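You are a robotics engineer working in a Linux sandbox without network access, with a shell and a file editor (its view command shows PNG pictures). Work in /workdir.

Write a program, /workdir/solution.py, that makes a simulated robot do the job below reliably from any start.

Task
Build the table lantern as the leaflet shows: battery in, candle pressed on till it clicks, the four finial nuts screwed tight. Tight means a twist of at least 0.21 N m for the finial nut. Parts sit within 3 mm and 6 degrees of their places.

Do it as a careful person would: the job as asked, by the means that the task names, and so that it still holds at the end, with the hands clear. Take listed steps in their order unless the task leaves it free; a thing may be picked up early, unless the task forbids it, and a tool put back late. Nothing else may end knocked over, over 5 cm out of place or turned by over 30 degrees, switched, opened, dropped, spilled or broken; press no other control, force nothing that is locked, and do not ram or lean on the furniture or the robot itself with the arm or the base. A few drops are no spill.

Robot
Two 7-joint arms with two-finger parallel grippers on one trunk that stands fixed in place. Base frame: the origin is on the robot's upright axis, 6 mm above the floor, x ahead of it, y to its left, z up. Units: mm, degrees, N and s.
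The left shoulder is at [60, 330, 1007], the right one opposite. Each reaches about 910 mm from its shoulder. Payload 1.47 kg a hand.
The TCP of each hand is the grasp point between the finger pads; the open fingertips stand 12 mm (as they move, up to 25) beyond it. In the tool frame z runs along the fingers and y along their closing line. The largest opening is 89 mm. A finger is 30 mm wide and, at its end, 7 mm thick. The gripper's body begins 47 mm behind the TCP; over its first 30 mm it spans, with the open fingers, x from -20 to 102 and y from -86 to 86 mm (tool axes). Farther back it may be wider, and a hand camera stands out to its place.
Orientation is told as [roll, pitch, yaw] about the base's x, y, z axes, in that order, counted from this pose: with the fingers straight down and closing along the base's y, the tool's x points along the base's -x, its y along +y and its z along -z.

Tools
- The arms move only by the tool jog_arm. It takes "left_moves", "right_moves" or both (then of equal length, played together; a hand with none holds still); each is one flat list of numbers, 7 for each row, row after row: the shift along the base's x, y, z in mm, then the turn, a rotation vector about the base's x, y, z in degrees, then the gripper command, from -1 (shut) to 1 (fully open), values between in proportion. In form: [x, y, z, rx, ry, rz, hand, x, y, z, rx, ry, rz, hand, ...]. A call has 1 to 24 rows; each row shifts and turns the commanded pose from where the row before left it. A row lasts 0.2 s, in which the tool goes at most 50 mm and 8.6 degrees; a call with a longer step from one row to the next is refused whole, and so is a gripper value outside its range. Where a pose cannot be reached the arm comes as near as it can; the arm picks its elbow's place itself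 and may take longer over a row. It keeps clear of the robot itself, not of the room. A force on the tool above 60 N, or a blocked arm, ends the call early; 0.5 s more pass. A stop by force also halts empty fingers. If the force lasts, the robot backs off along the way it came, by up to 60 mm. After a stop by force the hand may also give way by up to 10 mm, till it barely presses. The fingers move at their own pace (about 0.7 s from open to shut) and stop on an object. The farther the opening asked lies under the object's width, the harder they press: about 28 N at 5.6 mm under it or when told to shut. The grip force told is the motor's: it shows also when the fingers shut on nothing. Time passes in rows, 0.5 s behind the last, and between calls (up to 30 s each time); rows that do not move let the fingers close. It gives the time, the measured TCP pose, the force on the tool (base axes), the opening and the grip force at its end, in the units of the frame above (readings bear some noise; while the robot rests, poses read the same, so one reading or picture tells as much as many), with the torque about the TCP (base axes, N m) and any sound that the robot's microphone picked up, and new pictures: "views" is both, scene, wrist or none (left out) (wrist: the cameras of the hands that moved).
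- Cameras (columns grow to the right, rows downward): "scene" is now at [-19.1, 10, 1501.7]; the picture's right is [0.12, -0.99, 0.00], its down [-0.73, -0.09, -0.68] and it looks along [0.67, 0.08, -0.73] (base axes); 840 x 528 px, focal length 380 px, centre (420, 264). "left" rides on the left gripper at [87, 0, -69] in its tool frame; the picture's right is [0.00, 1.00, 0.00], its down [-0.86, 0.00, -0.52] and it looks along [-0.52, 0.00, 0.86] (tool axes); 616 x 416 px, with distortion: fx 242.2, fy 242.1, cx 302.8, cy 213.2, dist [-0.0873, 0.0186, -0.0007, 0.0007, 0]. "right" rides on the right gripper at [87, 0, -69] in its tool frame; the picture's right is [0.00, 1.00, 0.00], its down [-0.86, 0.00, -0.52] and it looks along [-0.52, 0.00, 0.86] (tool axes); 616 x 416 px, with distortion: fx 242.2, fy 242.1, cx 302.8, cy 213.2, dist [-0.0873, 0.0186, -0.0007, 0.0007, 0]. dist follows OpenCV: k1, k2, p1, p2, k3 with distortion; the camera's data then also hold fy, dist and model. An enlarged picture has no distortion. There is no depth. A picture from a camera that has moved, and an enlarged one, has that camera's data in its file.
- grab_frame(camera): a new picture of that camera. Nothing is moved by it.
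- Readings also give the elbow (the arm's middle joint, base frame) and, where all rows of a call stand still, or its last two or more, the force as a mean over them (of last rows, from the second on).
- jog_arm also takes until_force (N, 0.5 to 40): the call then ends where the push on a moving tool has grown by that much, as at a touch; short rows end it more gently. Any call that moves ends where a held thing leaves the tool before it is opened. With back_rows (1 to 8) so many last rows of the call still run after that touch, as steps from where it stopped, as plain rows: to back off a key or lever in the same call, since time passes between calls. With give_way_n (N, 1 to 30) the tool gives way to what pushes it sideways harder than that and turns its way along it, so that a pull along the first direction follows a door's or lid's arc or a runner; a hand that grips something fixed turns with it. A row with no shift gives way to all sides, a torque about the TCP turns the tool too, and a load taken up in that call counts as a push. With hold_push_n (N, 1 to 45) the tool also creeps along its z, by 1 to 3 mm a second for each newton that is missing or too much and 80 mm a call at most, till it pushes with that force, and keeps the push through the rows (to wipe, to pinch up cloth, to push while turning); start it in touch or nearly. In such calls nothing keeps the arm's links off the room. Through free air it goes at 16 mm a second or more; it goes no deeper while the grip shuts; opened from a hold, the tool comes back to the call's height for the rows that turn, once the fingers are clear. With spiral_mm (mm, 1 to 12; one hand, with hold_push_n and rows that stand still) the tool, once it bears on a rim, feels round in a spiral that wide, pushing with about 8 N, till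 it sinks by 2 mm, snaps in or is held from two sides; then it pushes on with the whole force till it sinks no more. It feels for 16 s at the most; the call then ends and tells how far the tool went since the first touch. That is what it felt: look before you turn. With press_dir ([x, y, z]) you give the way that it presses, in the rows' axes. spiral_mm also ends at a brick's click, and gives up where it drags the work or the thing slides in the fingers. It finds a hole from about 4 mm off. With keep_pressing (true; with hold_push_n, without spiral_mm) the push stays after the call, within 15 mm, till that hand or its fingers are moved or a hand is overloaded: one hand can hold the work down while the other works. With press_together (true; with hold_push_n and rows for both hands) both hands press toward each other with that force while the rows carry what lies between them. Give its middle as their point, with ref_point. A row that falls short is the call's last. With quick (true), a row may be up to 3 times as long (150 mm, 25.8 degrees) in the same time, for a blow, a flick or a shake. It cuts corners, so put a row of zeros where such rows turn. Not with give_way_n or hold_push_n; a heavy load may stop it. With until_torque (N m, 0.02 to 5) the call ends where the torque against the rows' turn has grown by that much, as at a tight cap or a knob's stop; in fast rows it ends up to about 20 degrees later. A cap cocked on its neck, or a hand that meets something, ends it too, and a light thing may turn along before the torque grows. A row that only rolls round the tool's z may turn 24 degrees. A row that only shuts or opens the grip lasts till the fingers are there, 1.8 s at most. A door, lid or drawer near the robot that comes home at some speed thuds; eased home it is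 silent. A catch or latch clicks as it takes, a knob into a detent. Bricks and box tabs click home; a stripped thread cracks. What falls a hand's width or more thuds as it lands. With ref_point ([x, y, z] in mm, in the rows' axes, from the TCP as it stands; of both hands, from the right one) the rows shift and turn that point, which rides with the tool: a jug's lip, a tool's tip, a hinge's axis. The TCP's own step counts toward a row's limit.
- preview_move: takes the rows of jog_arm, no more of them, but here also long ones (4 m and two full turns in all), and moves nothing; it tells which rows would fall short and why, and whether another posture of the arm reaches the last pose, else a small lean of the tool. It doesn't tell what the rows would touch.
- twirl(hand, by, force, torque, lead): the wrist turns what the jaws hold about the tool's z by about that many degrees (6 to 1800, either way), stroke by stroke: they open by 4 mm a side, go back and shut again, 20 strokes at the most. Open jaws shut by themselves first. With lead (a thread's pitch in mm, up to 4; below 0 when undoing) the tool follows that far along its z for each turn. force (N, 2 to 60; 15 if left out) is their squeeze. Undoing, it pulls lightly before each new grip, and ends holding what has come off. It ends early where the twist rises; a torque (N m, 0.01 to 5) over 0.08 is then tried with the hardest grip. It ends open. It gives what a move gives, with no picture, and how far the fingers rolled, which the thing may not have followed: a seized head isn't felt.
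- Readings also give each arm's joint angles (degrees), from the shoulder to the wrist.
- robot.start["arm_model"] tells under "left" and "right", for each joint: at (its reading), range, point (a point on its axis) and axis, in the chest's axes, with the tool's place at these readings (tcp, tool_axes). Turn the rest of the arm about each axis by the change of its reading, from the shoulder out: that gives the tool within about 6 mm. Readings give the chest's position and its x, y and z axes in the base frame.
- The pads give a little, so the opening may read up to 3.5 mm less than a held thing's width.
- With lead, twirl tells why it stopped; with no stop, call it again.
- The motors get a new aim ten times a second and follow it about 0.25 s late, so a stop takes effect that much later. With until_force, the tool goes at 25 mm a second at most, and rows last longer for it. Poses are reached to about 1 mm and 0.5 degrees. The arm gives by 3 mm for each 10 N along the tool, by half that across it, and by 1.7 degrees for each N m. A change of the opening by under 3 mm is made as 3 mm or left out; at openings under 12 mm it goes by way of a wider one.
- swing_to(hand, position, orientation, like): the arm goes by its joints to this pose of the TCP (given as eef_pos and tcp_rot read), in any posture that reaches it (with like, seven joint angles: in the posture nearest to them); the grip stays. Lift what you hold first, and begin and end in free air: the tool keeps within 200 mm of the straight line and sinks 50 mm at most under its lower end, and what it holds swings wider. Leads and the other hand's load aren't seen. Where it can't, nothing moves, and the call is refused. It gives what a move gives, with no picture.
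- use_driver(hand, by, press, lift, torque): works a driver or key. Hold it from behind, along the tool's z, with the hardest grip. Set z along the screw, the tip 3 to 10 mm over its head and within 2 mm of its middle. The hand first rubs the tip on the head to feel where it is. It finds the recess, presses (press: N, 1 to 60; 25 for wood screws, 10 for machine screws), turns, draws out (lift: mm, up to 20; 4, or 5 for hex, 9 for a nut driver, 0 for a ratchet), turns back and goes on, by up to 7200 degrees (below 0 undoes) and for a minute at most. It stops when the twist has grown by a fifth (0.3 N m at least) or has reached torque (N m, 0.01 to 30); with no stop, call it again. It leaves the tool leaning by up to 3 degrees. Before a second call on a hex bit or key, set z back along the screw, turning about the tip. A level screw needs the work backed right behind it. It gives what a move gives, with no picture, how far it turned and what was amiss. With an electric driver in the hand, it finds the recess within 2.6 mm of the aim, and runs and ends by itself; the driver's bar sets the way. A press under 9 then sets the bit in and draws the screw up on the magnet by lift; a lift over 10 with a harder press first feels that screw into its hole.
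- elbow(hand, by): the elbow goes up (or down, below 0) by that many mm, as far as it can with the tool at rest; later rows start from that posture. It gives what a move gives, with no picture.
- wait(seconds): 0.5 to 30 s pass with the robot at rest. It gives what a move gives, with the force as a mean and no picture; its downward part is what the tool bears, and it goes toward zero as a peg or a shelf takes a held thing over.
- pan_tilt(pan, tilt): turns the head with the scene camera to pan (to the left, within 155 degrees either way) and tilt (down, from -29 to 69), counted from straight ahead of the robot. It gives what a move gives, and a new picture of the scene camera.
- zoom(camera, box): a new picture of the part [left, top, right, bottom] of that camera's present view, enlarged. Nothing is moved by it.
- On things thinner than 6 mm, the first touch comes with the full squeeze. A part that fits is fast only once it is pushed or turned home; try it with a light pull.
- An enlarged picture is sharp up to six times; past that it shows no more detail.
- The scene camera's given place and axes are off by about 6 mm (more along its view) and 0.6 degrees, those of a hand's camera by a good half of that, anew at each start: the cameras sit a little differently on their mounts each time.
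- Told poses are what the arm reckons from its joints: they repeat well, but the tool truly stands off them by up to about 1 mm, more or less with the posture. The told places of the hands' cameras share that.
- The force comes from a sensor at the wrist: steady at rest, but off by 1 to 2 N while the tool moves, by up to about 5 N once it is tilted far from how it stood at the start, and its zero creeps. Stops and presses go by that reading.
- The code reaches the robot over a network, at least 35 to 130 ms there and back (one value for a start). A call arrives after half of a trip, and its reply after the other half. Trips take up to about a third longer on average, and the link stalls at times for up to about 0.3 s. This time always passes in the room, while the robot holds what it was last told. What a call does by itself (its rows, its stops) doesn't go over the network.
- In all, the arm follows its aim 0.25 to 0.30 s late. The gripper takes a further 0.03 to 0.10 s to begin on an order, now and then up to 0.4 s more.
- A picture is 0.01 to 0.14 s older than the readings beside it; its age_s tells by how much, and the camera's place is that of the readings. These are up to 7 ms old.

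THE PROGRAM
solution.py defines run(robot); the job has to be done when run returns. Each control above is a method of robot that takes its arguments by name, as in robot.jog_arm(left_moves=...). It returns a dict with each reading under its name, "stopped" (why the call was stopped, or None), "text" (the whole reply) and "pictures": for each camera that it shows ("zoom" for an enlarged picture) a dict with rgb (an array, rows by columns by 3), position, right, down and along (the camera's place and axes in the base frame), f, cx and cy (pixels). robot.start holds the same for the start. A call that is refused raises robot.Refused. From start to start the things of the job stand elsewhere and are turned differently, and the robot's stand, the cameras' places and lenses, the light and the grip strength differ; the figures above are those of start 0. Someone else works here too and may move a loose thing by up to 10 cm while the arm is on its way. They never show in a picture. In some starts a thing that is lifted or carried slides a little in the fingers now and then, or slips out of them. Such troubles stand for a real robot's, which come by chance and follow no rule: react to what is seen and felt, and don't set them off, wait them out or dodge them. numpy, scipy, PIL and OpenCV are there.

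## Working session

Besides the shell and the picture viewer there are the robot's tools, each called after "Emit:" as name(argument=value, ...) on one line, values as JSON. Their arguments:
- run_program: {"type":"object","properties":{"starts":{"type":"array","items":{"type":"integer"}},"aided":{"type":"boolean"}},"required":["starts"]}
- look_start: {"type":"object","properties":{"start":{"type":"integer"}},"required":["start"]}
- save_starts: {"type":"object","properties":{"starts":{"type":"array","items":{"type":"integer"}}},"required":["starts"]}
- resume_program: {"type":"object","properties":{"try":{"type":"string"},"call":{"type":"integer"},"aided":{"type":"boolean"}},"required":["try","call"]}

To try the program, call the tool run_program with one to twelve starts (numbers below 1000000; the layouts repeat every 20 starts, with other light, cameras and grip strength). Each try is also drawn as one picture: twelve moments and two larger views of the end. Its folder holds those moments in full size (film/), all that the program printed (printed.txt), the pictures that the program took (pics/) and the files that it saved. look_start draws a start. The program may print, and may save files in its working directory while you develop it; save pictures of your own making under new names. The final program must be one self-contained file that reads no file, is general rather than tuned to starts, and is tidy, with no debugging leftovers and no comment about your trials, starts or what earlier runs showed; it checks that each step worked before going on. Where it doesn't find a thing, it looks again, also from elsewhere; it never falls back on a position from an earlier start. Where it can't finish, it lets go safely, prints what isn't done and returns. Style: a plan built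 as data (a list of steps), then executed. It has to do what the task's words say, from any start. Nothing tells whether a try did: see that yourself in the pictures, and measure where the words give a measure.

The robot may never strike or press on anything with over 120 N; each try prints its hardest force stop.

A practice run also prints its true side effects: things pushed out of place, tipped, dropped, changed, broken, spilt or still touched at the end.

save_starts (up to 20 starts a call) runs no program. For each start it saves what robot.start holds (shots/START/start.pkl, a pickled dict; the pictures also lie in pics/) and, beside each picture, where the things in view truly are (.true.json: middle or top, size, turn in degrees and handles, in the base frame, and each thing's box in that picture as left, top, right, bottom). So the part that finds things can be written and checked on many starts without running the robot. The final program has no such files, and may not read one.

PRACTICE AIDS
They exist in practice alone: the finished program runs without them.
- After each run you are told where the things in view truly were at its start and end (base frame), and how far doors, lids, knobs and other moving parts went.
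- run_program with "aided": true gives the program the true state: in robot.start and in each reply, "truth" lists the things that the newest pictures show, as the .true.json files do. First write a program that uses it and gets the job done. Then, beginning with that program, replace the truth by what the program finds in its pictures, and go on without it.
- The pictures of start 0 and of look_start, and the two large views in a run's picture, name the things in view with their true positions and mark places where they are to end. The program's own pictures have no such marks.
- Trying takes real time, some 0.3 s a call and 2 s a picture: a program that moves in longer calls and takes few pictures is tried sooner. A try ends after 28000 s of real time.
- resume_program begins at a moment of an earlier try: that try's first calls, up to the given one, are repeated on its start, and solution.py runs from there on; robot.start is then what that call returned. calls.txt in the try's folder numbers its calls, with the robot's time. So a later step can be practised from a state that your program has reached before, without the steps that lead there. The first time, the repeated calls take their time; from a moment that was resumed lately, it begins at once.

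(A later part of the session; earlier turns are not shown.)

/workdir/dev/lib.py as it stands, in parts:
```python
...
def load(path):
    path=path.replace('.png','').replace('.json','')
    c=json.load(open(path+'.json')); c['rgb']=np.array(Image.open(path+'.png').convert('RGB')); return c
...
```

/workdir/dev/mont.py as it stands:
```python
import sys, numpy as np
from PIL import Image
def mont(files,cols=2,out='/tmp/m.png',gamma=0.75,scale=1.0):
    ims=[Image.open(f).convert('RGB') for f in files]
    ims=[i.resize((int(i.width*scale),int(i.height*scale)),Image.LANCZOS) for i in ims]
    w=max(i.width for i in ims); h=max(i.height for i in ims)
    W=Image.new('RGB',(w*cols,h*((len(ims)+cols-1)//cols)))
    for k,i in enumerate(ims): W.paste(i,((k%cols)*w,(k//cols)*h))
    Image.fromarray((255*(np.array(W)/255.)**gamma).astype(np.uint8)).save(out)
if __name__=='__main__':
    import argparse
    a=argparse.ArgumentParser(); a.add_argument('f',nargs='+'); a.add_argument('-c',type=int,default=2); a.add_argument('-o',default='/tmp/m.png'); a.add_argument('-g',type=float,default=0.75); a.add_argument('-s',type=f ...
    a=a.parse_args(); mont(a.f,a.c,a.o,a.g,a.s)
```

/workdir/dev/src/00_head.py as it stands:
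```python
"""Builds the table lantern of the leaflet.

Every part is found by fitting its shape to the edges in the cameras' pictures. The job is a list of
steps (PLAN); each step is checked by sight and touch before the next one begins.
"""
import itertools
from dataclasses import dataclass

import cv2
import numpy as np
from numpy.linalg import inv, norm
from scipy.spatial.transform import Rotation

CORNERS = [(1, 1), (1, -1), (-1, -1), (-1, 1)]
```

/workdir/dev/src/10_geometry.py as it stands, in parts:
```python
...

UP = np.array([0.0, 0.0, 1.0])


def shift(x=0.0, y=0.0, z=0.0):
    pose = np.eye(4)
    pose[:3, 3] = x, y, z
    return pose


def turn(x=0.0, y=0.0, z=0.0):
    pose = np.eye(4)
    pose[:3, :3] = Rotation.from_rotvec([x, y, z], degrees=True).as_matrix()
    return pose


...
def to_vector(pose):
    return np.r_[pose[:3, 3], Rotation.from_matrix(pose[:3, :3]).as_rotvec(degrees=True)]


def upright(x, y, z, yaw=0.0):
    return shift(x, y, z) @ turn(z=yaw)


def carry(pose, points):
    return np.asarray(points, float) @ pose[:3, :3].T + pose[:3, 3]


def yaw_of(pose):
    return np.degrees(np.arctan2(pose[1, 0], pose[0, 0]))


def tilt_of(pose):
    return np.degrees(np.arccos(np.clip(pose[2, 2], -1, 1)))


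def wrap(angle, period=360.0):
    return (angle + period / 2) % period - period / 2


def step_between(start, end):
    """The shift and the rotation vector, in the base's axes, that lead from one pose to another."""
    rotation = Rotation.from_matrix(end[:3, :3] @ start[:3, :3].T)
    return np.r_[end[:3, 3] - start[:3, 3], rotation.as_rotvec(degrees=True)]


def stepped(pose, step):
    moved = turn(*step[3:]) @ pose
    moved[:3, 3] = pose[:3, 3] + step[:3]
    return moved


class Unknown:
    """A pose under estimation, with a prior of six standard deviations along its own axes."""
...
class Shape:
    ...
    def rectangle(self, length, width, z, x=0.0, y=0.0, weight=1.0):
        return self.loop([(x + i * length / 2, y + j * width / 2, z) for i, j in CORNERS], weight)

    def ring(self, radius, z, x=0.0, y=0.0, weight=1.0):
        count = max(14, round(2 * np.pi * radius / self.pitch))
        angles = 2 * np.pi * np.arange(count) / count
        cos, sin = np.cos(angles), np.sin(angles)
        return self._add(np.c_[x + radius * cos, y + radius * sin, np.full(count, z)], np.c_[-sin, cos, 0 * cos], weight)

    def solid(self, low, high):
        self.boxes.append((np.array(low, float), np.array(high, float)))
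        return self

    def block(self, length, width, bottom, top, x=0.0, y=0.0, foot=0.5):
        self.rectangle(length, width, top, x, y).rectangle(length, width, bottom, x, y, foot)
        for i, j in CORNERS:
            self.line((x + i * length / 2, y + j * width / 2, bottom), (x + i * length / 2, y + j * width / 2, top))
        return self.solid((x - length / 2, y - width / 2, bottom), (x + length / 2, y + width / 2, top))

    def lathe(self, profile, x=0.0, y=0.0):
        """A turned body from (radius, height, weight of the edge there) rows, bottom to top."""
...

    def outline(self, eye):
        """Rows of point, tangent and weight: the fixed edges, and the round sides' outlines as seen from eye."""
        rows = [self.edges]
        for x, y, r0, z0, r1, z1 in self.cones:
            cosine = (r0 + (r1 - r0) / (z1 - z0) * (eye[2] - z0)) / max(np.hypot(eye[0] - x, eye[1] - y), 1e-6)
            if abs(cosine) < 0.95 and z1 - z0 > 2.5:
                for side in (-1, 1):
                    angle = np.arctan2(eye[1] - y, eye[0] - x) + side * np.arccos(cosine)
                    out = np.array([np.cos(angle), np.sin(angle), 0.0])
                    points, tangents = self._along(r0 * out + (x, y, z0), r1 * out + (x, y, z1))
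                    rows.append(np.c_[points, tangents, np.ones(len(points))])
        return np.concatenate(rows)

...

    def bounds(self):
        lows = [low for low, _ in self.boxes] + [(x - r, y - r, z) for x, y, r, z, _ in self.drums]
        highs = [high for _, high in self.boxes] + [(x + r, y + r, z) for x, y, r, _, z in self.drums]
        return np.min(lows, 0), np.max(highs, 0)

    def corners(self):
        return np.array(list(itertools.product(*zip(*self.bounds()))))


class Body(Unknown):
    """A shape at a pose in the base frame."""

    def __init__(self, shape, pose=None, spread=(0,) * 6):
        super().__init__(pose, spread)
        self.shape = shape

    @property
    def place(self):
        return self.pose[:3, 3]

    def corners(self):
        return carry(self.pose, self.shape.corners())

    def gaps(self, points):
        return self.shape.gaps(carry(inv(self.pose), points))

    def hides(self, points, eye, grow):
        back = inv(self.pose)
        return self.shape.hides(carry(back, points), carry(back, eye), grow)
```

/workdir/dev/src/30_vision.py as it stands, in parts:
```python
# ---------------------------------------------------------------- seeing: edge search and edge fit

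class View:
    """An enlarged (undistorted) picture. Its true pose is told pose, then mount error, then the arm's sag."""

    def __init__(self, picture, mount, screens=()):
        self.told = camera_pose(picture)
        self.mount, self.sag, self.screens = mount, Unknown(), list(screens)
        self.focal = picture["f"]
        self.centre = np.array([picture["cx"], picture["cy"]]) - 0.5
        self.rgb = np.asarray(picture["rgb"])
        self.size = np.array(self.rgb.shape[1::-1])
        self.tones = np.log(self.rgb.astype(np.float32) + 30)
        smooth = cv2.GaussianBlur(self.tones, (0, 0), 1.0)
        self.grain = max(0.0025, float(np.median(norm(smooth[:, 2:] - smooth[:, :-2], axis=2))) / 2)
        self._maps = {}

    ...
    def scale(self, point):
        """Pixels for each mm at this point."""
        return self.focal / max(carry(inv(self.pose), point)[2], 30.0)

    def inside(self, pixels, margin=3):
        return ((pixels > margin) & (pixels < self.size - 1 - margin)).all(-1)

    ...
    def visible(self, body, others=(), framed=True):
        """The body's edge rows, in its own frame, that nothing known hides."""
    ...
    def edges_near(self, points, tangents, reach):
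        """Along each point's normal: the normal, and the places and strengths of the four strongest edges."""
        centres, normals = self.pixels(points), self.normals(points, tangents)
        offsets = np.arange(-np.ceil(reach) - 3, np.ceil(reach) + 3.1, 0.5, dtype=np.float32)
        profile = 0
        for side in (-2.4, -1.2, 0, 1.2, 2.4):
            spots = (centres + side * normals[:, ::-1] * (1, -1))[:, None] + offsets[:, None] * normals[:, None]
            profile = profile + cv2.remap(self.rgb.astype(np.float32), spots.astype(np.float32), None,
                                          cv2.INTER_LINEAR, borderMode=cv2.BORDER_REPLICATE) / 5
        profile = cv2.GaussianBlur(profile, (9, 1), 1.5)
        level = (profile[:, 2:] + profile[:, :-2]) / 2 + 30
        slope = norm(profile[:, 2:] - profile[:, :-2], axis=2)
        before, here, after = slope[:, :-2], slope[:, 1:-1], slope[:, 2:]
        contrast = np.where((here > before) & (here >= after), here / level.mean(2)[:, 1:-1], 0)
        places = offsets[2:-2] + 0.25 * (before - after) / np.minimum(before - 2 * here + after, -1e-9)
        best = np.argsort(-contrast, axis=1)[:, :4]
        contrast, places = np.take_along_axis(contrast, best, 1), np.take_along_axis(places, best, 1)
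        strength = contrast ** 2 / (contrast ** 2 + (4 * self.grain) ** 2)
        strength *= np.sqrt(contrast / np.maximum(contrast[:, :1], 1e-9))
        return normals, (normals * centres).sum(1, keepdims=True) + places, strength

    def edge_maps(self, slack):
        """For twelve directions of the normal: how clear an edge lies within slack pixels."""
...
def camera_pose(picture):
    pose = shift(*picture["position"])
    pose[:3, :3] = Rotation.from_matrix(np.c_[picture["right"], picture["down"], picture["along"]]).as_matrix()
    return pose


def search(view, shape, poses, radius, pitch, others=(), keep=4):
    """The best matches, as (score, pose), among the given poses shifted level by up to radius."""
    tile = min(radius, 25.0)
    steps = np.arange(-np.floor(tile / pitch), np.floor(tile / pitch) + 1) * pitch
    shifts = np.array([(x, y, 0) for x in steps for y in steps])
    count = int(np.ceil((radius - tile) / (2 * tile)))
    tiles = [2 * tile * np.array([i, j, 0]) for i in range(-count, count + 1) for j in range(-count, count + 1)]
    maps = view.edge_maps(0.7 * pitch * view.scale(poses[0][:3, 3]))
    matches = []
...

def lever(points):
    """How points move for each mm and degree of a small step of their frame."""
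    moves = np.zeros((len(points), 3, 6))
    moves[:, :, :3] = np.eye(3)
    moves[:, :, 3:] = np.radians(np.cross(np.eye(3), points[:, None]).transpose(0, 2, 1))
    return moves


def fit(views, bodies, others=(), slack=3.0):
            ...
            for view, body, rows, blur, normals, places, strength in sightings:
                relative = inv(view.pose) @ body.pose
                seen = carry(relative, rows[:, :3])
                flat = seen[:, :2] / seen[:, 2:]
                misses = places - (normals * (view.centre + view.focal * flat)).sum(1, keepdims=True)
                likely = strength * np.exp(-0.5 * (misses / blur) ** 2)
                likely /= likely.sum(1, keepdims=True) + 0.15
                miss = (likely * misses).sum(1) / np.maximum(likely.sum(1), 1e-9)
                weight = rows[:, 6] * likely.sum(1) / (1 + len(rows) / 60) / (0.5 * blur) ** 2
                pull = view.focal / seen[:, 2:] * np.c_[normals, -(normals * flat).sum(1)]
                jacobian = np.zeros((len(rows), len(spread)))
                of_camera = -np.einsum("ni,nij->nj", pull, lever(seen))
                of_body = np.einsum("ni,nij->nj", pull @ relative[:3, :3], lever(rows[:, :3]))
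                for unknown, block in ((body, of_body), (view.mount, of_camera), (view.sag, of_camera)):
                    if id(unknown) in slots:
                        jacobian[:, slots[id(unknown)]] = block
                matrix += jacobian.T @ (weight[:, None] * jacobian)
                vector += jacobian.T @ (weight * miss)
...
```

```bash
cd /workdir/dev; python3 - <<'EOF'
import re
p='src/10_geometry.py'; s=open(p).read()
s=s.replace('''UP = np.array([0.0, 0.0, 1.0])

''','''UP = np.array([0.0, 0.0, 1.0])
DOWN = np.diag([1.0, -1.0, -1.0, 1.0])

''')
s=s.replace('''    def outline(self, eye):''','''    def include(self, other, pose=np.eye(4)):
        """Adds another shape, upright and turned by quarter turns only."""
        edges = np.c_[carry(pose, other.edges[:, :3]), other.edges[:, 3:6] @ pose[:3, :3].T, other.edges[:, 6]]
        self.edges = np.r_[self.edges, edges]
        for box in other.boxes:
            self.solid(carry(pose, box).min(0), carry(pose, box).max(0))
        rise = pose[2, 3]
        self.cones += [(*carry(pose, (x, y, 0))[:2], r0, z0 + rise, r1, z1 + rise) for x, y, r0, z0, r1, z1 in other.cones]
        self.drums += [(*carry(pose, (x, y, 0))[:2], r, z0 + rise, z1 + rise) for x, y, r, z0, z1 in other.drums]
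        return self

    def outline(self, eye):''')
s=s.replace('''    def bounds(self):
        lows = [low for low, _ in self.boxes] + [(x - r, y - r, z) for x, y, r, z, _ in self.drums]
        highs = [high for _, high in self.boxes] + [(x + r, y + r, z) for x, y, r, _, z in self.drums]
        return np.min(lows, 0), np.max(highs, 0)

    def corners(self):
        return np.array(list(itertools.product(*zip(*self.bounds()))))
''','''    @cached_property
    def skin(self):
        """Points on the edges and the round sides, for telling how near two shapes come."""
        sides = [self.outline(1e4 * way)[len(self.edges):] for way in np.eye(3)[:2]]
        return np.concatenate([self.edges, *sides])[:, :3]

    @cached_property
    def corners(self):
        return np.array(list(itertools.product(*zip(self.skin.min(0), self.skin.max(0)))))
''')
s=s.replace('''    def corners(self):
        return carry(self.pose, self.shape.corners())

    def gaps(self, points):
        return self.shape.gaps(carry(inv(self.pose), points))
''','''    @property
    def corners(self):
        return carry(self.pose, self.shape.corners)

    def gap(self, others, enough=30.0):
        """The distance to the nearest of the other bodies, if it is less than enough."""
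        gap = enough
        for other in others:
            for a, b in ((self, other), (other, self)):
                points = carry(inv(b.pose) @ a.pose, a.shape.skin)
                near = ((points > b.shape.corners[0] - gap) & (points < b.shape.corners[-1] + gap)).all(1)
                if near.any():
                    gap = min(gap, b.shape.gaps(points[near]).min())
        return gap
''')
open(p,'w').write(s)
p='src/00_head.py'; s=open(p).read()
s=s.replace("from dataclasses import dataclass\n","from dataclasses import dataclass\nfrom functools import cached_property, lru_cache\n")
open(p,'w').write(s)
p='src/30_vision.py'; s=open(p).read()
a=s.index('def search('); b=s.index('def lever(')
s=s[:a]+'''def search(view, shape, poses, reach, pitch, others=(), keep=4):
    """The best matches, as (score, pose), among the given poses shifted level by up to reach (x and y)."""
    reach = np.broadcast_to(reach, 2)
    counts = np.ceil(reach / (12 * pitch)).astype(int)
    half = reach / counts
    grids = [np.arange(-round(h / pitch), round(h / pitch) + 1) * pitch for h in half]
    shifts = np.array([(x, y, 0) for x in grids[0] for y in grids[1]])
    tiles = [(2 * np.array(cell) + 1) * half - reach for cell in np.ndindex(*counts)]
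    maps = view.edge_maps(0.7 * pitch * view.scale(poses[0][:3, 3]))
    matches = []
    for pose, tile in itertools.product(poses, tiles):
        body = Body(shape, shift(*tile) @ pose)
        if not view.inside(view.pixels(body.corners.mean(0)), -half.max() * view.scale(body.place) - 60):
            continue
        whole = view.visible(body, framed=False)
        rows = view.visible(body, others, framed=False) if others else whole
        if len(rows) < 8:
            continue
        full = max(rows[:, 6].sum(), 0.5 * whole[:, 6].sum()) / rows[:, 6].sum()
        rows = rows[::1 + len(rows) // 200]
        points = carry(body.pose, rows[:, :3])
        normals = view.normals(points, rows[:, 3:6] @ body.pose[:3, :3].T)
        bins = np.round(np.arctan2(normals[:, 1], normals[:, 0]) * 12 / np.pi).astype(int) % 12
        pixels = view.pixels(points + shifts[:, None])
        framed = view.inside(pixels, 0)
        columns, lines = np.moveaxis(np.round(pixels * framed[..., None]).astype(int), -1, 0)
        scores = np.where(framed, maps[bins, lines, columns], 0.25) @ rows[:, 6] / rows[:, 6].sum() / full
        for index in np.argsort(-scores)[:6]:
            matches.append((scores[index], shift(*shifts[index]) @ body.pose))
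    best = []
    for score, pose in sorted(matches, key=lambda match: -match[0]):
        apart = (norm(carry(pose, shape.corners) - carry(other, shape.corners), axis=1).max() for _, other in best)
        if all(distance > 3 * pitch for distance in apart):
            best.append((score, pose))
            if len(best) == keep:
                break
    return best


'''+s[b:]
s=s.replace('''                weight = rows[:, 6] * likely.sum(1) / (1 + len(rows) / 60) / (0.5 * blur) ** 2
''','''                variance = (0.5 * blur) ** 2 + (SHAPE_ERROR * view.focal / seen[:, 2]) ** 2
                weight = rows[:, 6] * likely.sum(1) / (1 + len(rows) / 30) / variance
''')
s=s.replace('''class View:''','''SHAPE_ERROR = 0.15


class View:''',1)
s=s.replace("# ---------------------------------------------------------------- seeing: edge search and edge fit\n\nSHAPE","# ---------------------------------------------------------------- seeing: edge search and edge fit\n\nSHAPE")
s=s.replace('''            profile = profile + cv2.remap(self.rgb.astype(np.float32), spots.astype(np.float32), None,
                                          cv2.INTER_LINEAR, borderMode=cv2.BORDER_REPLICATE) / 5''','''            profile = profile + cv2.remap(self.rgb, spots.astype(np.float32), None, cv2.INTER_LINEAR,
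                                          borderMode=cv2.BORDER_REPLICATE) / 5''')
s=s.replace('''        self.rgb = np.asarray(picture["rgb"])''','''        self.rgb = np.asarray(picture["rgb"], np.float32)''')
s=s.replace("np.log(self.rgb.astype(np.float32) + 30)","np.log(self.rgb + 30)")
open(p,'w').write(s)
EOF
cat > src/20_kit.py <<'EOF'
# ---------------------------------------------------------------- the kit

ROD = 52.0          # the rods stand this far from the base's middle lines
PLATE = 10.0        # thickness of the tray and of the rack


def base_shape():
    shape = Shape(4).block(149, 149, 4, 25.7).rectangle(146.6, 146.6, 30).solid((-73.3, -73.3, 0), (73.3, 73.3, 30))
    shape.include(Shape(2).lathe([(18.5, 30, 0.5), (18.5, 36.5, 1)]).ring(15.5, 36.5))
    for i, j in CORNERS:
        shape.rectangle(23.1, 23.1, 30, i * ROD, j * ROD, 0.5)
        shape.lathe([(3, 30, 0), (3, 187, 0), (2, 188, 0.5)], i * ROD, j * ROD)
    return shape


def post_shape():
    shape = Shape(3).rectangle(7.2, 7.2, 140).solid((-4.3, -4.3, 0), (4.3, 4.3, 140))
    for i, j in CORNERS:
        shape.block(7.6, 7.6, 0, 140, i * 7.15, j * 7.15, foot=1)
    shape.edges[np.abs(shape.edges[:, 5]) > 0.5, 6] = 0.25
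    return shape


def board_shape(height):
    shape = Shape(3).block(91, 5, 0, height, foot=1)
    shape.edges[np.abs(shape.edges[:, 4]) > 0.5, 6] = 3
    return shape


def frame_shape():
    shape = Shape(3).block(136, 136, 0, 10).ring(34.5, 10)
    for i, j in CORNERS:
        shape.ring(3.8, 10, i * ROD, j * ROD)
    return shape


def rack_shape():
    shape = Shape(5).block(218, 249, 0, PLATE)
    for x, side in itertools.product(SLOTS, (-1, 1)):
        shape.include(Shape(12).block(6, 226, PLATE, PLATE + 10, x + 6.25 * side, foot=0))
    return shape


@dataclass(eq=False)
class Kind:
    """A kind of part. Heights count from its underside; a board's x runs along its length."""
    name: str
    shape: Shape
    fold: int           # how many turns about its upright axis leave it as it was (0: it is round)
    store: str          # "tray" or "rack"
    homes: list         # where the kit keeps it in that store
    seats: list         # where it belongs on the base
    entry: float        # height over the seat at which it meets what guides it
    width: float        # between the pads
    gape: float         # opening with which the fingers come and go
    tips: float         # height of the fingertips that hold it
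    shoulder: float     # height up to which the pads bear on it
    leans: tuple        # leans of the tool with which it may be seated
    grips: tuple = ((0, 0),)
    hand: str = "left"


SLOTS = (-75, -25, 25, 75)
RODS = [(ROD, -ROD), (ROD, ROD), (-ROD, -ROD), (-ROD, ROD)]
SIDES = [(ROD, 0, 90), (0, ROD, 0), (0, -ROD, 0), (-ROD, 0, 90)]

BASE = base_shape()
TRAY = Shape(5).block(277, 299, 0, PLATE)
RACK = rack_shape()
BATTERY = Kind("battery", Shape(2).lathe([(15, 0, 0.7), (15, 20, 1)]).ring(5, 21), 0,
               "tray", [shift(117.4, 14.5, PLATE)], [shift(z=30)],
               entry=6.5, width=30, gape=42, tips=8, shoulder=20, leans=(0, 3))
CANDLE = Kind("candle", Shape(2).lathe([(22.5, 0, 0.7), (22.5, 55, 1)]).lathe([(1.5, 55, 0), (5, 64.5, 0), (0.6, 79, 0)]), 0,
              "tray", [shift(52.4, 14.5, PLATE)], [shift(z=30)],
              entry=6.5, width=45, gape=58, tips=26, shoulder=55, leans=(0, 3))
POST = Kind("post", post_shape(), 4,
            "tray", [shift(x, y, PLATE) for x in (-104.1, -39.1) for y in (-95, -30)], [shift(x, y, 26) for x, y in RODS],
            entry=162, width=22, gape=38, tips=110, shoulder=140, leans=(0, 5, 10, 15, 20, 25))
SKIRT = Kind("skirt board", board_shape(36), 2,
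             "rack", [upright(x, 62, PLATE, 90) for x in SLOTS], [upright(x, y, 30, yaw) for x, y, yaw in SIDES],
             entry=136, width=5, gape=20, tips=20, shoulder=36, leans=(0, 4, 8), hand="right")
PANEL = Kind("lattice panel", board_shape(99), 2,
             "rack", [upright(x, -62, PLATE, 90) for x in SLOTS], [upright(x, y, 66, yaw) for x, y, yaw in SIDES],
             entry=100, width=5, gape=20, tips=78, shoulder=99, leans=(0, 5, 10, 15, 20, 25), hand="right")
FRAME = Kind("top frame", frame_shape(), 4,
             "tray", [shift(-57.6, 78, PLATE + 8)], [shift(z=166)],
             entry=22, width=37.4, gape=52, tips=-4, shoulder=10, leans=(0, 5), grips=((0, 49.3), (0, -49.3)))
NUT = Kind("finial nut", Shape(1.5).lathe([(11.5, 0, 0.7), (11.5, 15, 1), (6, 18.5, 0), (7.5, 22, 1), (2, 28, 1)]), 0,
           "tray", [shift(x, y, PLATE) for x in (41.4, 101.4) for y in (-116, -56)], [shift(x, y, 176) for x, y in RODS],
           entry=12, width=23, gape=36, tips=3, shoulder=15, leans=(0,))
ROOF = Kind("roof", Shape(3).lathe([(33.5, 0, 0), (33.5, 8, 0), (45, 8, 0.7), (45, 10.5, 1), (8, 28, 0), (11, 28, 0.6), (11, 44, 1)]), 0,
            "tray", [shift(92.4, 102, PLATE)], [shift(z=168)],
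            entry=8, width=22, gape=38, tips=29.5, shoulder=44, leans=(0, 4, 8, 12))
KINDS = [BATTERY, CANDLE, POST, SKIRT, PANEL, FRAME, NUT, ROOF]


def stocked(store, shape):
    """The tray or the rack with all its parts at home, as one shape."""
    whole = Shape().include(shape)
    for kind in KINDS:
        for home in kind.homes if kind.store == store else []:
            whole.include(kind.shape, home)
    return whole


class Part(Body):
    def __init__(self, kind, pose):
        super().__init__(kind.shape, pose)
        self.kind = kind
EOF
cat > src/40_robot.py <<'EOF'
# ---------------------------------------------------------------- the robot: hands and cameras

MARGIN = 8.0        # mm of stretch that an arm always keeps in hand
ROLL_LIMIT = 155.0
OPEN = 89.0


class Setback(Exception):
    """Something did not work; the step may be tried again."""


class Link:
    """The robot's controls, keeping the newest readings."""

    def __init__(self, robot):
        self.robot, self.reading = robot, dict(robot.start)

    def __call__(self, control, **arguments):
        try:
            reply = getattr(self.robot, control)(**arguments)
        except self.robot.Refused as refusal:
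            raise Setback(f"{control} was refused: {refusal}") from refusal
        self.reading.update(reply)
        return reply


def fingertips(opening):
    """How far the fingertips stand beyond the TCP."""
    return np.sqrt(55 ** 2 - (opening / 2 - 8.6) ** 2) - 30


@lru_cache
def hand_shape(opening, with_camera=True):
    shape, tip, half = Shape(5), fingertips(opening), opening / 2
    for side in (-1, 1):
        shape.block(32, 7, tip - 9, tip, 0, side * (half + 3.5)).block(32, 13.5, tip - 41, tip - 9, 0, side * (half + 6.75))
        shape.block(28, 24, -47, tip - 39, 0, side * (half + 14)).block(28, 30, -70, -35, 0, side * (40 + 0.36 * opening))
    shape.block(50, 104, -90, -47).block(63, 104, -125, -90).block(76, 104, -160, -125).block(26, 28, -122, -84, -43)
    shape.lathe([(50, -300, 1), (50, -160, 1)])
    if with_camera:
        shape.block(34, 28, -100, -67, 94).block(30, 16, -116, -90, 70).block(30, 16, -133, -107, 45)
    return shape


def pointing(yaw, lean=0.0):
    """The tool pointing down with its camera toward yaw, the fingers leaning that way by lean."""
    return turn(z=yaw) @ turn(y=-lean) @ DOWN


def heading(vector):
    return np.degrees(np.arctan2(vector[1], vector[0]))


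class Hand:
    def __init__(self, link, side):
        self.link, self.side = link, side
        model = link.reading["arm_model"][side]
        joints, axis = np.array(model["point"]), np.array(model["tool_axes"][2])
        self.shoulder = joints[0] + link.reading["chest position"]
        self.length = norm(joints[3] - joints[0]) + norm(joints[5] - joints[3])
        self.wrist_back = (model["tcp"] - joints[5]) @ axis
        self.wrist_aside = norm(np.cross(model["tcp"] - joints[5], axis))
        self.asked = OPEN
        self.load, self.hold = None, None

    @property
    def pose(self):
        pose = shift(*self.link.reading[self.side + "_eef_pos"])
        pose[:3, :3] = Rotation.from_euler("xyz", self.link.reading[self.side + "_tcp_rot"], degrees=True).as_matrix()
        return pose @ turn(y=180)

    @property
    def opening(self):
        return self.link.reading[self.side + "_grip_width"]

    @property
    def force(self):
        return np.array(self.link.reading[self.side + "_contact_force"])

    def body(self, pose=None, opening=None, with_camera=True):
        shape = hand_shape(int(round(self.opening if opening is None else opening)), with_camera)
        return Body(shape, self.pose if pose is None else pose)

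    def outward(self, place):
        return heading(np.asarray(place)[:2] - self.shoulder[:2])

    def _wrist(self, pose):
        return (pose[:3, 3] - self.shoulder) @ pose[:3, :3] - (0, 0, self.wrist_back)

    def slack(self, pose):
        """How much farther the arm could stretch at this pose."""
        wrist = self._wrist(pose)
        return self.length - np.hypot(wrist[2], norm(wrist[:2]) - self.wrist_aside)

    def roll(self, pose):
        """About the last joint's angle: 0 where the camera stands on the side away from the shoulder."""
        return heading(self._wrist(pose))

    def reaches(self, pose, margin=MARGIN):
        return self.slack(pose) >= margin and abs(self.roll(pose)) <= ROLL_LIMIT

    def eased(self, pose, pivot):
        """The pose, leaning outward about pivot (tool frame) as far as the arm needs to reach it."""
        point = carry(pose, pivot)
        axis = carry(turn(z=self.outward(point)), (0, -1, 0))
        for _ in range(60):
            if self.slack(pose) >= MARGIN - 1:
                break
            pose = shift(*point) @ turn(*axis) @ shift(*-point) @ pose
        return pose

    def jog(self, steps, **options):
        """Plays the steps as rows; returns the last reply."""
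        grip = 2 * self.asked / OPEN - 1
        for first in range(0, len(steps), 24):
            rows = [float(value) for step in steps[first:first + 24] for value in (*step, grip)]
            reply = self.link("jog_arm", **{self.side + "_moves": rows}, **options)
            if self.load is not None:
                self.load.pose = self.pose @ self.hold
            if reply["stopped"]:
                break
        return reply

    def follow(self, poses, pace=45.0, **options):
        """Goes through the poses, by at most pace mm a row; returns why it was stopped, or None."""
        steps = []
        for start, end in zip([self.pose, *poses], poses):
            step = step_between(start, end)
            count = max(1, int(np.ceil(max(norm(step[:3]) / pace, norm(step[3:]) / 8.4))))
            steps += [step / count] * count
        return self.jog(steps, **options)["stopped"]

    def move(self, offset, pace=45.0, **options):
        return self.follow([shift(*offset) @ self.pose], pace, **options)

    def settle(self, goal, point=(0, 0, 0), tolerance=0.25):
        """Nudges the tool till point (tool frame) stands where the goal puts it."""
        for attempt in range(5):
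            miss = carry(goal, point) - carry(self.pose, point)
            if attempt and norm(miss * (1, 1, 0.4)) < tolerance:
                break
            self.jog([np.r_[miss, 0, 0, 0] * (attempt > 0), np.zeros(6)])

    def grip(self, opening):
        self.asked = float(np.clip(opening, 0, OPEN))
        self.jog([np.zeros(6)])

    def course(self, goal):
        """Poses on the straight way to the goal, rolling the way round that the wrist allows."""
        ends = []
        for pose in (self.pose, goal):
            axis = np.cross(-UP, pose[:3, 2])
            lean = axis / max(norm(axis), 1e-9) * tilt_of(pose @ DOWN)
            roll = wrap(yaw_of(turn(*-lean) @ pose) - self.outward(pose[:3, 3]))
            ends.append(np.r_[pose[:3, 3], lean, roll])
        span = ends[1] - ends[0]
        count = int(np.ceil(max(norm(span[:3]) / 40, (norm(span[3:6]) + abs(span[6])) / 7.5, 1)))
        return [shift(*row[:3]) @ turn(*row[3:6]) @ pointing(row[6] + self.outward(row[:3]))
                for row in np.linspace(*ends, count + 1)]

    def travel(self, goal, things, headroom=18.0):
        """Goes up, across and down to the goal, clear of the things, with what it holds."""
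        course = self.course(goal)
        tops = [carry(thing.pose, thing.shape.skin[::3]) for thing in things if thing is not self.load]
        tops = np.concatenate(tops + [np.zeros((1, 3))])
        moving = self.body().shape.skin[::4]
        pivot = np.zeros(3)
        if self.load is not None:
            moving, pivot = np.r_[moving, carry(self.hold, self.load.shape.skin[::3])], self.hold[:3, 3]
        floor = cKDTree(tops[:, :2])
        height = -np.inf
        for pose in course:
            points = carry(pose, moving)
            pairs = cKDTree(points[:, :2]).sparse_distance_matrix(floor, 30, output_type="ndarray")
            if len(pairs):
                height = max(height, pose[2, 3] + (tops[pairs["j"], 2] - points[pairs["i"], 2]).max() + headroom)
        raised = [shift(z=max(0, height - pose[2, 3])) @ pose for pose in course]
        way = [*stretch(course[0], raised[0]), *raised[1:], *stretch(raised[-1], goal)]
        stopped = self.follow([self.eased(pose, pivot) for pose in way[:-1]] + [goal])
        if stopped:
            raise Setback(f"the {self.side} hand was stopped on its way: {stopped}")

    def park(self):
        """Swings to the side, out of the head camera's way."""
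        side = np.sign(self.shoulder[1])
        goal = shift(*self.shoulder + (330, side * 170, 90)) @ pointing(side * 27)
        angles = Rotation.from_matrix((goal @ turn(y=180))[:3, :3]).as_euler("xyz", degrees=True)
        self.link("swing_to", hand=self.side, position=goal[:3, 3].tolist(), orientation=angles.tolist(),
                  like=[-27, -15, 0, 110, 0, 85, 0])


def stretch(start, end, pace=40.0):
    """Poses on the straight way after start, up to end; none where the two are the same."""
    step = step_between(start, end)
    count = int(np.ceil(norm(step[:3]) / pace - 1e-6))
    return [stepped(start, step * (index + 1) / count) for index in range(count)]


class Camera:
    def __init__(self, link, name, hand=None):
        self.link, self.name, self.hand = link, name, hand
        self.mount = Unknown(spread=(3, 3, 3, 0.35, 0.35, 0.35) if hand else (5, 5, 8, 0.6, 0.6, 0.6))
        self.note(link.reading["pictures"][name])

    def note(self, picture):
        self.focal, self.centre = picture["f"], np.array([picture["cx"], picture["cy"]])
        self.size = np.array(np.shape(picture["rgb"])[1::-1])
        self.bend = picture.get("dist", (0, 0))[:2]
        self.seat = inv(self.hand.pose) @ camera_pose(picture) if self.hand else camera_pose(picture)

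    def view(self, points, screens, margin=8.0):
        """An enlarged picture of the points, with margin mm around them."""
        pose = (self.hand.pose @ self.seat if self.hand else self.seat) @ self.mount.pose
        seen = carry(inv(pose), points)
        depth = np.maximum(seen[:, 2:], 30)
        flat = np.clip(np.r_[seen[:, :2] - margin, seen[:, :2] + margin] / np.r_[depth, depth], -1.3, 1.3)
        square = (flat ** 2).sum(1, keepdims=True)
        pixels = self.centre + self.focal * flat * (1 + self.bend[0] * square + self.bend[1] * square ** 2)
        pixels = np.clip(pixels, 0, self.size)
        half = self.size / 2 * np.clip((np.ptp(pixels, axis=0) / self.size).max(), 1 / 6, 0.9)
        middle = np.clip((pixels.min(0) + pixels.max(0)) / 2, half, self.size - half)
        reply = self.link("zoom", camera=self.name, box=np.r_[middle - half, middle + half].tolist())
        return View(reply["pictures"]["zoom"], self.mount, screens)
EOF
sed -i 's/^from scipy.spatial.transform import Rotation/from scipy.spatial import cKDTree\nfrom scipy.spatial.transform import Rotation/' src/00_head.py
cat > build.py <<'EOF'
"""python3 build.py [tail.py ...]: concatenates src/* (and dev tails) into solution.py"""
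import glob,sys,os
here=os.path.dirname(os.path.abspath(__file__))
parts=[open(f).read().strip('\n') for f in sorted(glob.glob(here+'/src/*.py'))]
parts+=[open(os.path.join(here,f)).read().strip('\n') for f in sys.argv[1:]]
open(here+'/../solution.py','w').write('\n\n\n'.join(parts)+'\n')
compile(open(here+'/../solution.py').read(),'solution.py','exec')
print('built',sum(p.count('\n')+3 for p in parts),'lines')
EOF
cat > t_survey.py <<'EOF'
def run(robot):
    import time, os
    np.set_printoptions(precision=2,suppress=True,linewidth=170)
    link=Link(robot); hands={s:Hand(link,s) for s in ('left','right')}
    cam=Camera(link,'scene')
    for h in hands.values():
        h.park(); print(h.side,np.round(link.reading[h.side+'_joint angles']),h.roll(h.pose),h.slack(h.pose),h.length,h.wrist_back,h.wrist_aside)
    cam.note(link('pan_tilt',pan=0,tilt=48)['pictures']['scene'])
    t=time.time()
    cam.view([(x,y,z) for x in (450,950) for y in (-560,600) for z in (740,800)],[])
    print('zoom time',time.time()-t, os.getcwd(), os.path.exists('/workdir/dev/lib.py'), time.time())
EOF
python3 build.py t_survey.py
```

```text
built 802 lines
```

Emit:
run_program(starts=[0,2,4,6])

```text
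start 0: the program ran to its end; ended at 8 s after 4 calls; force stops 0; side effects: none; picture: runs/011_start0/film.png
truly, at the start (base frame, mm): lantern base middle [764.0, 26.0, 828.0], turned -81.0 degrees; lantern battery middle [758.0, 348.0, 754.0], turned -75.0 degrees; grooved post middle [620.0, 265.0, 814.0], turned -75.0 degrees; skirt board middle [600.0, -175.0, 762.0], turned -80.0 degrees; lattice panel middle [621.0, -297.0, 793.0], turned -80.0 degrees; grooved post middle [637.0, 203.0, 814.0], turned -75.0 degrees; skirt board middle [649.0, -167.0, 762.0], turned -80.0 degrees; lattice panel middle [670.0, -289.0, 793.0], turned -80.0 degrees; grooved post middle [557.0, 249.0, 814.0], turned -75.0 degrees; skirt board middle [698.0, -158.0, 762.0], turned -80.0 degrees; lattice panel middle [719.0, -280.0, 793.0], turned -80.0 degrees; grooved post middle [574.0, 186.0, 814.0], turned -75.0 degrees; skirt board middle [748.0, -150.0, 762.0], turned -80.0 degrees; lattice panel middle [769.0, -272.0, 793.0], turned -80.0 degrees; top frame middle [573.0, 365.0, 757.0], turned -75.0 degrees; lantern roof middle [712.0, 426.0, 766.0], turned -75.0 degrees
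truly, at the end (base frame, mm): lantern base middle [764.0, 26.0, 828.0], turned -81.0 degrees; lantern battery middle [758.0, 348.0, 754.0], turned -75.0 degrees; grooved post middle [620.0, 265.0, 814.0], turned -75.0 degrees; skirt board middle [600.0, -175.0, 762.0], turned -80.0 degrees; lattice panel middle [621.0, -297.0, 793.0], turned -80.0 degrees; grooved post middle [637.0, 203.0, 814.0], turned -75.0 degrees; skirt board middle [649.0, -167.0, 762.0], turned -80.0 degrees; lattice panel middle [670.0, -289.0, 793.0], turned -80.0 degrees; grooved post middle [557.0, 249.0, 814.0], turned -75.0 degrees; skirt board middle [698.0, -158.0, 762.0], turned -80.0 degrees; lattice panel middle [719.0, -280.0, 793.0], turned -80.0 degrees; grooved post middle [574.0, 186.0, 814.0], turned -75.0 degrees; skirt board middle [748.0, -150.0, 762.0], turned -80.0 degrees; lattice panel middle [769.0, -272.0, 793.0], turned -80.0 degrees; top frame middle [573.0, 365.0, 757.0], turned -75.0 degrees; lantern roof middle [712.0, 426.0, 766.0], turned -75.0 degrees
left [-25. -21.  -2. 116.  -1.  84.   0.] -0.4691131186430711 201.97194235125073 648.7929698169287 246.74049000000002 76.0115731670073
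right [-25. -20.  -2. 116.  -0.  84.   0.] 0.023229911282160863 200.59614125409905 648.7426629454599 246.81036999999998 76.12576826983684
zoom time 0.6095726490020752 /workdir/runs/011_start0 True 1799035499.0087383

start 2: the program ran to its end; ended at 8 s after 4 calls; force stops 0; side effects: none; picture: runs/011_start2/film.png
truly, at the start (base frame, mm): lantern base middle [770.0, 110.0, 836.0], turned -91.0 degrees; lantern battery middle [770.0, 401.0, 762.0], turned -89.0 degrees; grooved post middle [615.0, 354.0, 822.0], turned -89.0 degrees; skirt board middle [590.0, -206.0, 770.0], turned -75.0 degrees; lattice panel middle [623.0, -326.0, 801.0], turned -75.0 degrees; grooved post middle [616.0, 289.0, 822.0], turned -89.0 degrees; skirt board middle [638.0, -193.0, 770.0], turned -75.0 degrees; lattice panel middle [671.0, -313.0, 801.0], turned -75.0 degrees; grooved post middle [550.0, 354.0, 822.0], turned -89.0 degrees; skirt board middle [687.0, -180.0, 770.0], turned -75.0 degrees; lattice panel middle [719.0, -300.0, 801.0], turned -75.0 degrees; grooved post middle [551.0, 289.0, 822.0], turned -89.0 degrees; skirt board middle [735.0, -167.0, 770.0], turned -75.0 degrees; lattice panel middle [767.0, -287.0, 801.0], turned -75.0 degrees; top frame middle [594.0, 462.0, 765.0], turned -89.0 degrees; lantern roof middle [744.0, 488.0, 774.0], turned -89.0 degrees
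truly, at the end (base frame, mm): lantern base middle [770.0, 110.0, 836.0], turned -91.0 degrees; lantern battery middle [770.0, 401.0, 762.0], turned -89.0 degrees; grooved post middle [615.0, 354.0, 822.0], turned -89.0 degrees; skirt board middle [590.0, -206.0, 770.0], turned -75.0 degrees; lattice panel middle [623.0, -326.0, 801.0], turned -75.0 degrees; grooved post middle [616.0, 289.0, 822.0], turned -89.0 degrees; skirt board middle [638.0, -193.0, 770.0], turned -75.0 degrees; lattice panel middle [671.0, -313.0, 801.0], turned -75.0 degrees; grooved post middle [550.0, 354.0, 822.0], turned -89.0 degrees; skirt board middle [687.0, -180.0, 770.0], turned -75.0 degrees; lattice panel middle [719.0, -300.0, 801.0], turned -75.0 degrees; grooved post middle [551.0, 289.0, 822.0], turned -89.0 degrees; skirt board middle [735.0, -167.0, 770.0], turned -75.0 degrees; lattice panel middle [767.0, -287.0, 801.0], turned -75.0 degrees; top frame middle [594.0, 462.0, 765.0], turned -89.0 degrees; lantern roof middle [744.0, 488.0, 774.0], turned -89.0 degrees
left [-26. -20.  -1. 116.  -0.  84.   0.] -0.2789573684255272 200.86211161240965 648.8416044117319 246.82628999999997 75.9557847359871
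right [-26. -20.  -1. 116.  -0.  84.   0.] 0.037794022879915845 201.2361454025334 648.8474603533573 246.83254999999997 75.96219416128788
zoom time 0.6672317981719971 /workdir/runs/011_start2 True 1799035498.8643541

start 4: the program ran to its end; ended at 9 s after 4 calls; force stops 0; side effects: none; picture: runs/011_start4/film.png
truly, at the start (base frame, mm): lantern base middle [761.0, 54.0, 836.0], turned -77.0 degrees; lantern battery middle [776.0, 360.0, 763.0], turned -85.0 degrees; grooved post middle [625.0, 302.0, 822.0], turned -85.0 degrees; skirt board middle [592.0, -154.0, 770.0], turned -95.0 degrees; lattice panel middle [581.0, -278.0, 802.0], turned -95.0 degrees; grooved post middle [631.0, 237.0, 822.0], turned -85.0 degrees; skirt board middle [642.0, -159.0, 770.0], turned -95.0 degrees; lattice panel middle [631.0, -282.0, 802.0], turned -95.0 degrees; grooved post middle [561.0, 296.0, 822.0], turned -85.0 degrees; skirt board middle [692.0, -163.0, 770.0], turned -95.0 degrees; lattice panel middle [681.0, -286.0, 802.0], turned -95.0 degrees; grooved post middle [566.0, 231.0, 822.0], turned -85.0 degrees; skirt board middle [741.0, -167.0, 770.0], turned -95.0 degrees; lattice panel middle [731.0, -291.0, 802.0], turned -95.0 degrees; top frame middle [596.0, 408.0, 765.0], turned -85.0 degrees; lantern roof middle [743.0, 445.0, 774.0], turned -85.0 degrees
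truly, at the end (base frame, mm): lantern base middle [761.0, 54.0, 836.0], turned -77.0 degrees; lantern battery middle [776.0, 360.0, 763.0], turned -85.0 degrees; grooved post middle [625.0, 302.0, 822.0], turned -85.0 degrees; skirt board middle [592.0, -154.0, 770.0], turned -95.0 degrees; lattice panel middle [581.0, -278.0, 802.0], turned -95.0 degrees; grooved post middle [631.0, 237.0, 822.0], turned -85.0 degrees; skirt board middle [642.0, -159.0, 770.0], turned -95.0 degrees; lattice panel middle [631.0, -282.0, 802.0], turned -95.0 degrees; grooved post middle [561.0, 296.0, 822.0], turned -85.0 degrees; skirt board middle [692.0, -163.0, 770.0], turned -95.0 degrees; lattice panel middle [681.0, -286.0, 802.0], turned -95.0 degrees; grooved post middle [566.0, 231.0, 822.0], turned -85.0 degrees; skirt board middle [741.0, -167.0, 770.0], turned -95.0 degrees; lattice panel middle [731.0, -291.0, 802.0], turned -95.0 degrees; top frame middle [596.0, 408.0, 765.0], turned -85.0 degrees; lantern roof middle [743.0, 445.0, 774.0], turned -85.0 degrees
left [-26. -21.  -2. 116.  -0.  84.   0.] -0.05910720192594734 201.46017256237553 648.8753757265189 246.80636 75.9692921502366
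right [-26. -20.  -2. 116.  -0.  84.   0.] 0.2030728552919532 200.59585370876295 648.7536563796976 246.75476 76.0671616919496
zoom time 0.9435479640960693 /workdir/runs/011_start4 True 1799035498.5142407

start 6: the program ran to its end; ended at 8 s after 4 calls; force stops 0; side effects: none; picture: runs/011_start6/film.png
truly, at the start (base frame, mm): lantern base middle [760.0, 31.0, 840.0], turned -82.0 degrees; lantern battery middle [783.0, 338.0, 766.0], turned -91.0 degrees; grooved post middle [627.0, 295.0, 826.0], turned -91.0 degrees; skirt board middle [577.0, -224.0, 774.0], turned -88.0 degrees; lattice panel middle [581.0, -348.0, 805.0], turned -88.0 degrees; grooved post middle [626.0, 230.0, 826.0], turned -91.0 degrees; skirt board middle [627.0, -222.0, 774.0], turned -88.0 degrees; lattice panel middle [631.0, -346.0, 805.0], turned -88.0 degrees; grooved post middle [562.0, 296.0, 826.0], turned -91.0 degrees; skirt board middle [677.0, -220.0, 774.0], turned -88.0 degrees; lattice panel middle [681.0, -344.0, 805.0], turned -88.0 degrees; grooved post middle [561.0, 231.0, 826.0], turned -91.0 degrees; skirt board middle [727.0, -219.0, 774.0], turned -88.0 degrees; lattice panel middle [731.0, -342.0, 805.0], turned -88.0 degrees; top frame middle [609.0, 403.0, 769.0], turned -91.0 degrees; lantern roof middle [759.0, 425.0, 778.0], turned -91.0 degrees
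truly, at the end (base frame, mm): lantern base middle [760.0, 31.0, 840.0], turned -82.0 degrees; lantern battery middle [783.0, 338.0, 766.0], turned -91.0 degrees; grooved post middle [627.0, 295.0, 826.0], turned -91.0 degrees; skirt board middle [577.0, -224.0, 774.0], turned -88.0 degrees; lattice panel middle [581.0, -348.0, 805.0], turned -88.0 degrees; grooved post middle [626.0, 230.0, 826.0], turned -91.0 degrees; skirt board middle [627.0, -222.0, 774.0], turned -88.0 degrees; lattice panel middle [631.0, -346.0, 805.0], turned -88.0 degrees; grooved post middle [562.0, 296.0, 826.0], turned -91.0 degrees; skirt board middle [677.0, -220.0, 774.0], turned -88.0 degrees; lattice panel middle [681.0, -344.0, 805.0], turned -88.0 degrees; grooved post middle [561.0, 231.0, 826.0], turned -91.0 degrees; skirt board middle [727.0, -219.0, 774.0], turned -88.0 degrees; lattice panel middle [731.0, -342.0, 805.0], turned -88.0 degrees; top frame middle [609.0, 403.0, 769.0], turned -91.0 degrees; lantern roof middle [759.0, 425.0, 778.0], turned -91.0 degrees
left [-25. -21.  -2. 116.  -1.  84.   0.] -0.2551137871666527 201.59595837486648 648.7921756581369 246.79445 75.96200884030458
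right [-26. -21.  -1. 116.  -0.  84.   0.] 0.14148647321958846 201.7039915669152 648.9053067447171 246.76576 75.99001925146747
zoom time 0.7935924530029297 /workdir/runs/011_start6 True 1799035499.3686385
```

```bash
cd /workdir/dev; cat > o_survey.py <<'EOF'
from lib import *
import time,sys
shapes={'base':BASE,'tray':stocked('tray',TRAY),'rack':stocked('rack',RACK)}
def truth(k):
    T=json.load(open('../shots/%d/pics/000_scene.true.json'%(k%20)))['things']
    return {t['name']:t for t in T}
for f in sorted(glob.glob('../runs/011_start*/pics/*zoom.png')):
    k=int(f.split('start')[1].split('/')[0]); v=View(load(f),Unknown()); b=truth(k)['lantern base']
    print(k,'base',b['centre'][:2],b['foot_top_z'][0],b['yaw']+90,'grain',round(v.grain,4))
    for n,s in shapes.items():
        t=time.time()
        m=search(v,s,[upright(700,20,740,y) for y in range(-40,41,5)],(230,560),5,keep=3)
        print('  ',n,round(time.time()-t,1),[(round(float(a),2),to_vector(p)[[0,1,5]].round().tolist()) for a,p in m])
EOF
python3 o_survey.py; python3 mont.py ../runs/011_start*/pics/*zoom.png -c 2 -g 0.9
```

```text
0 base [764.0, 26.0] 734.0 9.0 grain 0.0096
   base 8.1 [(0.59, [738.0, 21.0, 10.0]), (0.53, [742.0, 26.0, 5.0]), (0.48, [742.0, 26.0, 15.0])]
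   tray 34.3 [(0.46, [628.0, 295.0, 15.0]), (0.36, [628.0, 295.0, 20.0]), (0.32, [618.0, 295.0, 10.0])]
   rack 11.5 [(0.58, [662.0, -220.0, 10.0]), (0.53, [668.0, -225.0, 5.0]), (0.49, [662.0, -225.0, 15.0])]
2 base [770.0, 110.0] 742.0 -1.0 grain 0.0123
   base 7.4 [(0.6, [768.0, 121.0, 0.0]), (0.47, [758.0, 121.0, 5.0]), (0.47, [772.0, 126.0, 5.0])]
   tray 30.0 [(0.43, [652.0, 397.0, 0.0]), (0.37, [652.0, 392.0, 5.0]), (0.26, [652.0, 407.0, 10.0])]
   rack 10.7 [(0.6, [682.0, -235.0, 15.0]), (0.51, [678.0, -235.0, 20.0]), (0.45, [672.0, -235.0, 25.0])]
4 base [761.0, 54.0] 742.0 13.0 grain 0.01
   base 7.6 [(0.62, [782.0, 56.0, 15.0]), (0.52, [792.0, 56.0, 10.0]), (0.46, [788.0, 61.0, 5.0])]
   tray 29.8 [(0.46, [682.0, 345.0, 5.0]), (0.36, [682.0, 345.0, 10.0]), (0.35, [668.0, 340.0, 0.0])]
   rack 9.9 [(0.62, [682.0, -225.0, -5.0]), (0.57, [688.0, -225.0, -10.0]), (0.52, [682.0, -230.0, 0.0])]
6 base [760.0, 31.0] 746.0 8.0 grain 0.0068
   base 8.1 [(0.66, [788.0, 31.0, 10.0]), (0.63, [778.0, 31.0, 5.0]), (0.53, [788.0, 31.0, 0.0])]
   tray 34.7 [(0.51, [692.0, 330.0, 0.0]), (0.43, [688.0, 335.0, -5.0]), (0.37, [698.0, 340.0, 5.0])]
   rack 9.8 [(0.65, [672.0, -290.0, 0.0]), (0.62, [672.0, -295.0, 5.0]), (0.55, [678.0, -290.0, -5.0])]
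```

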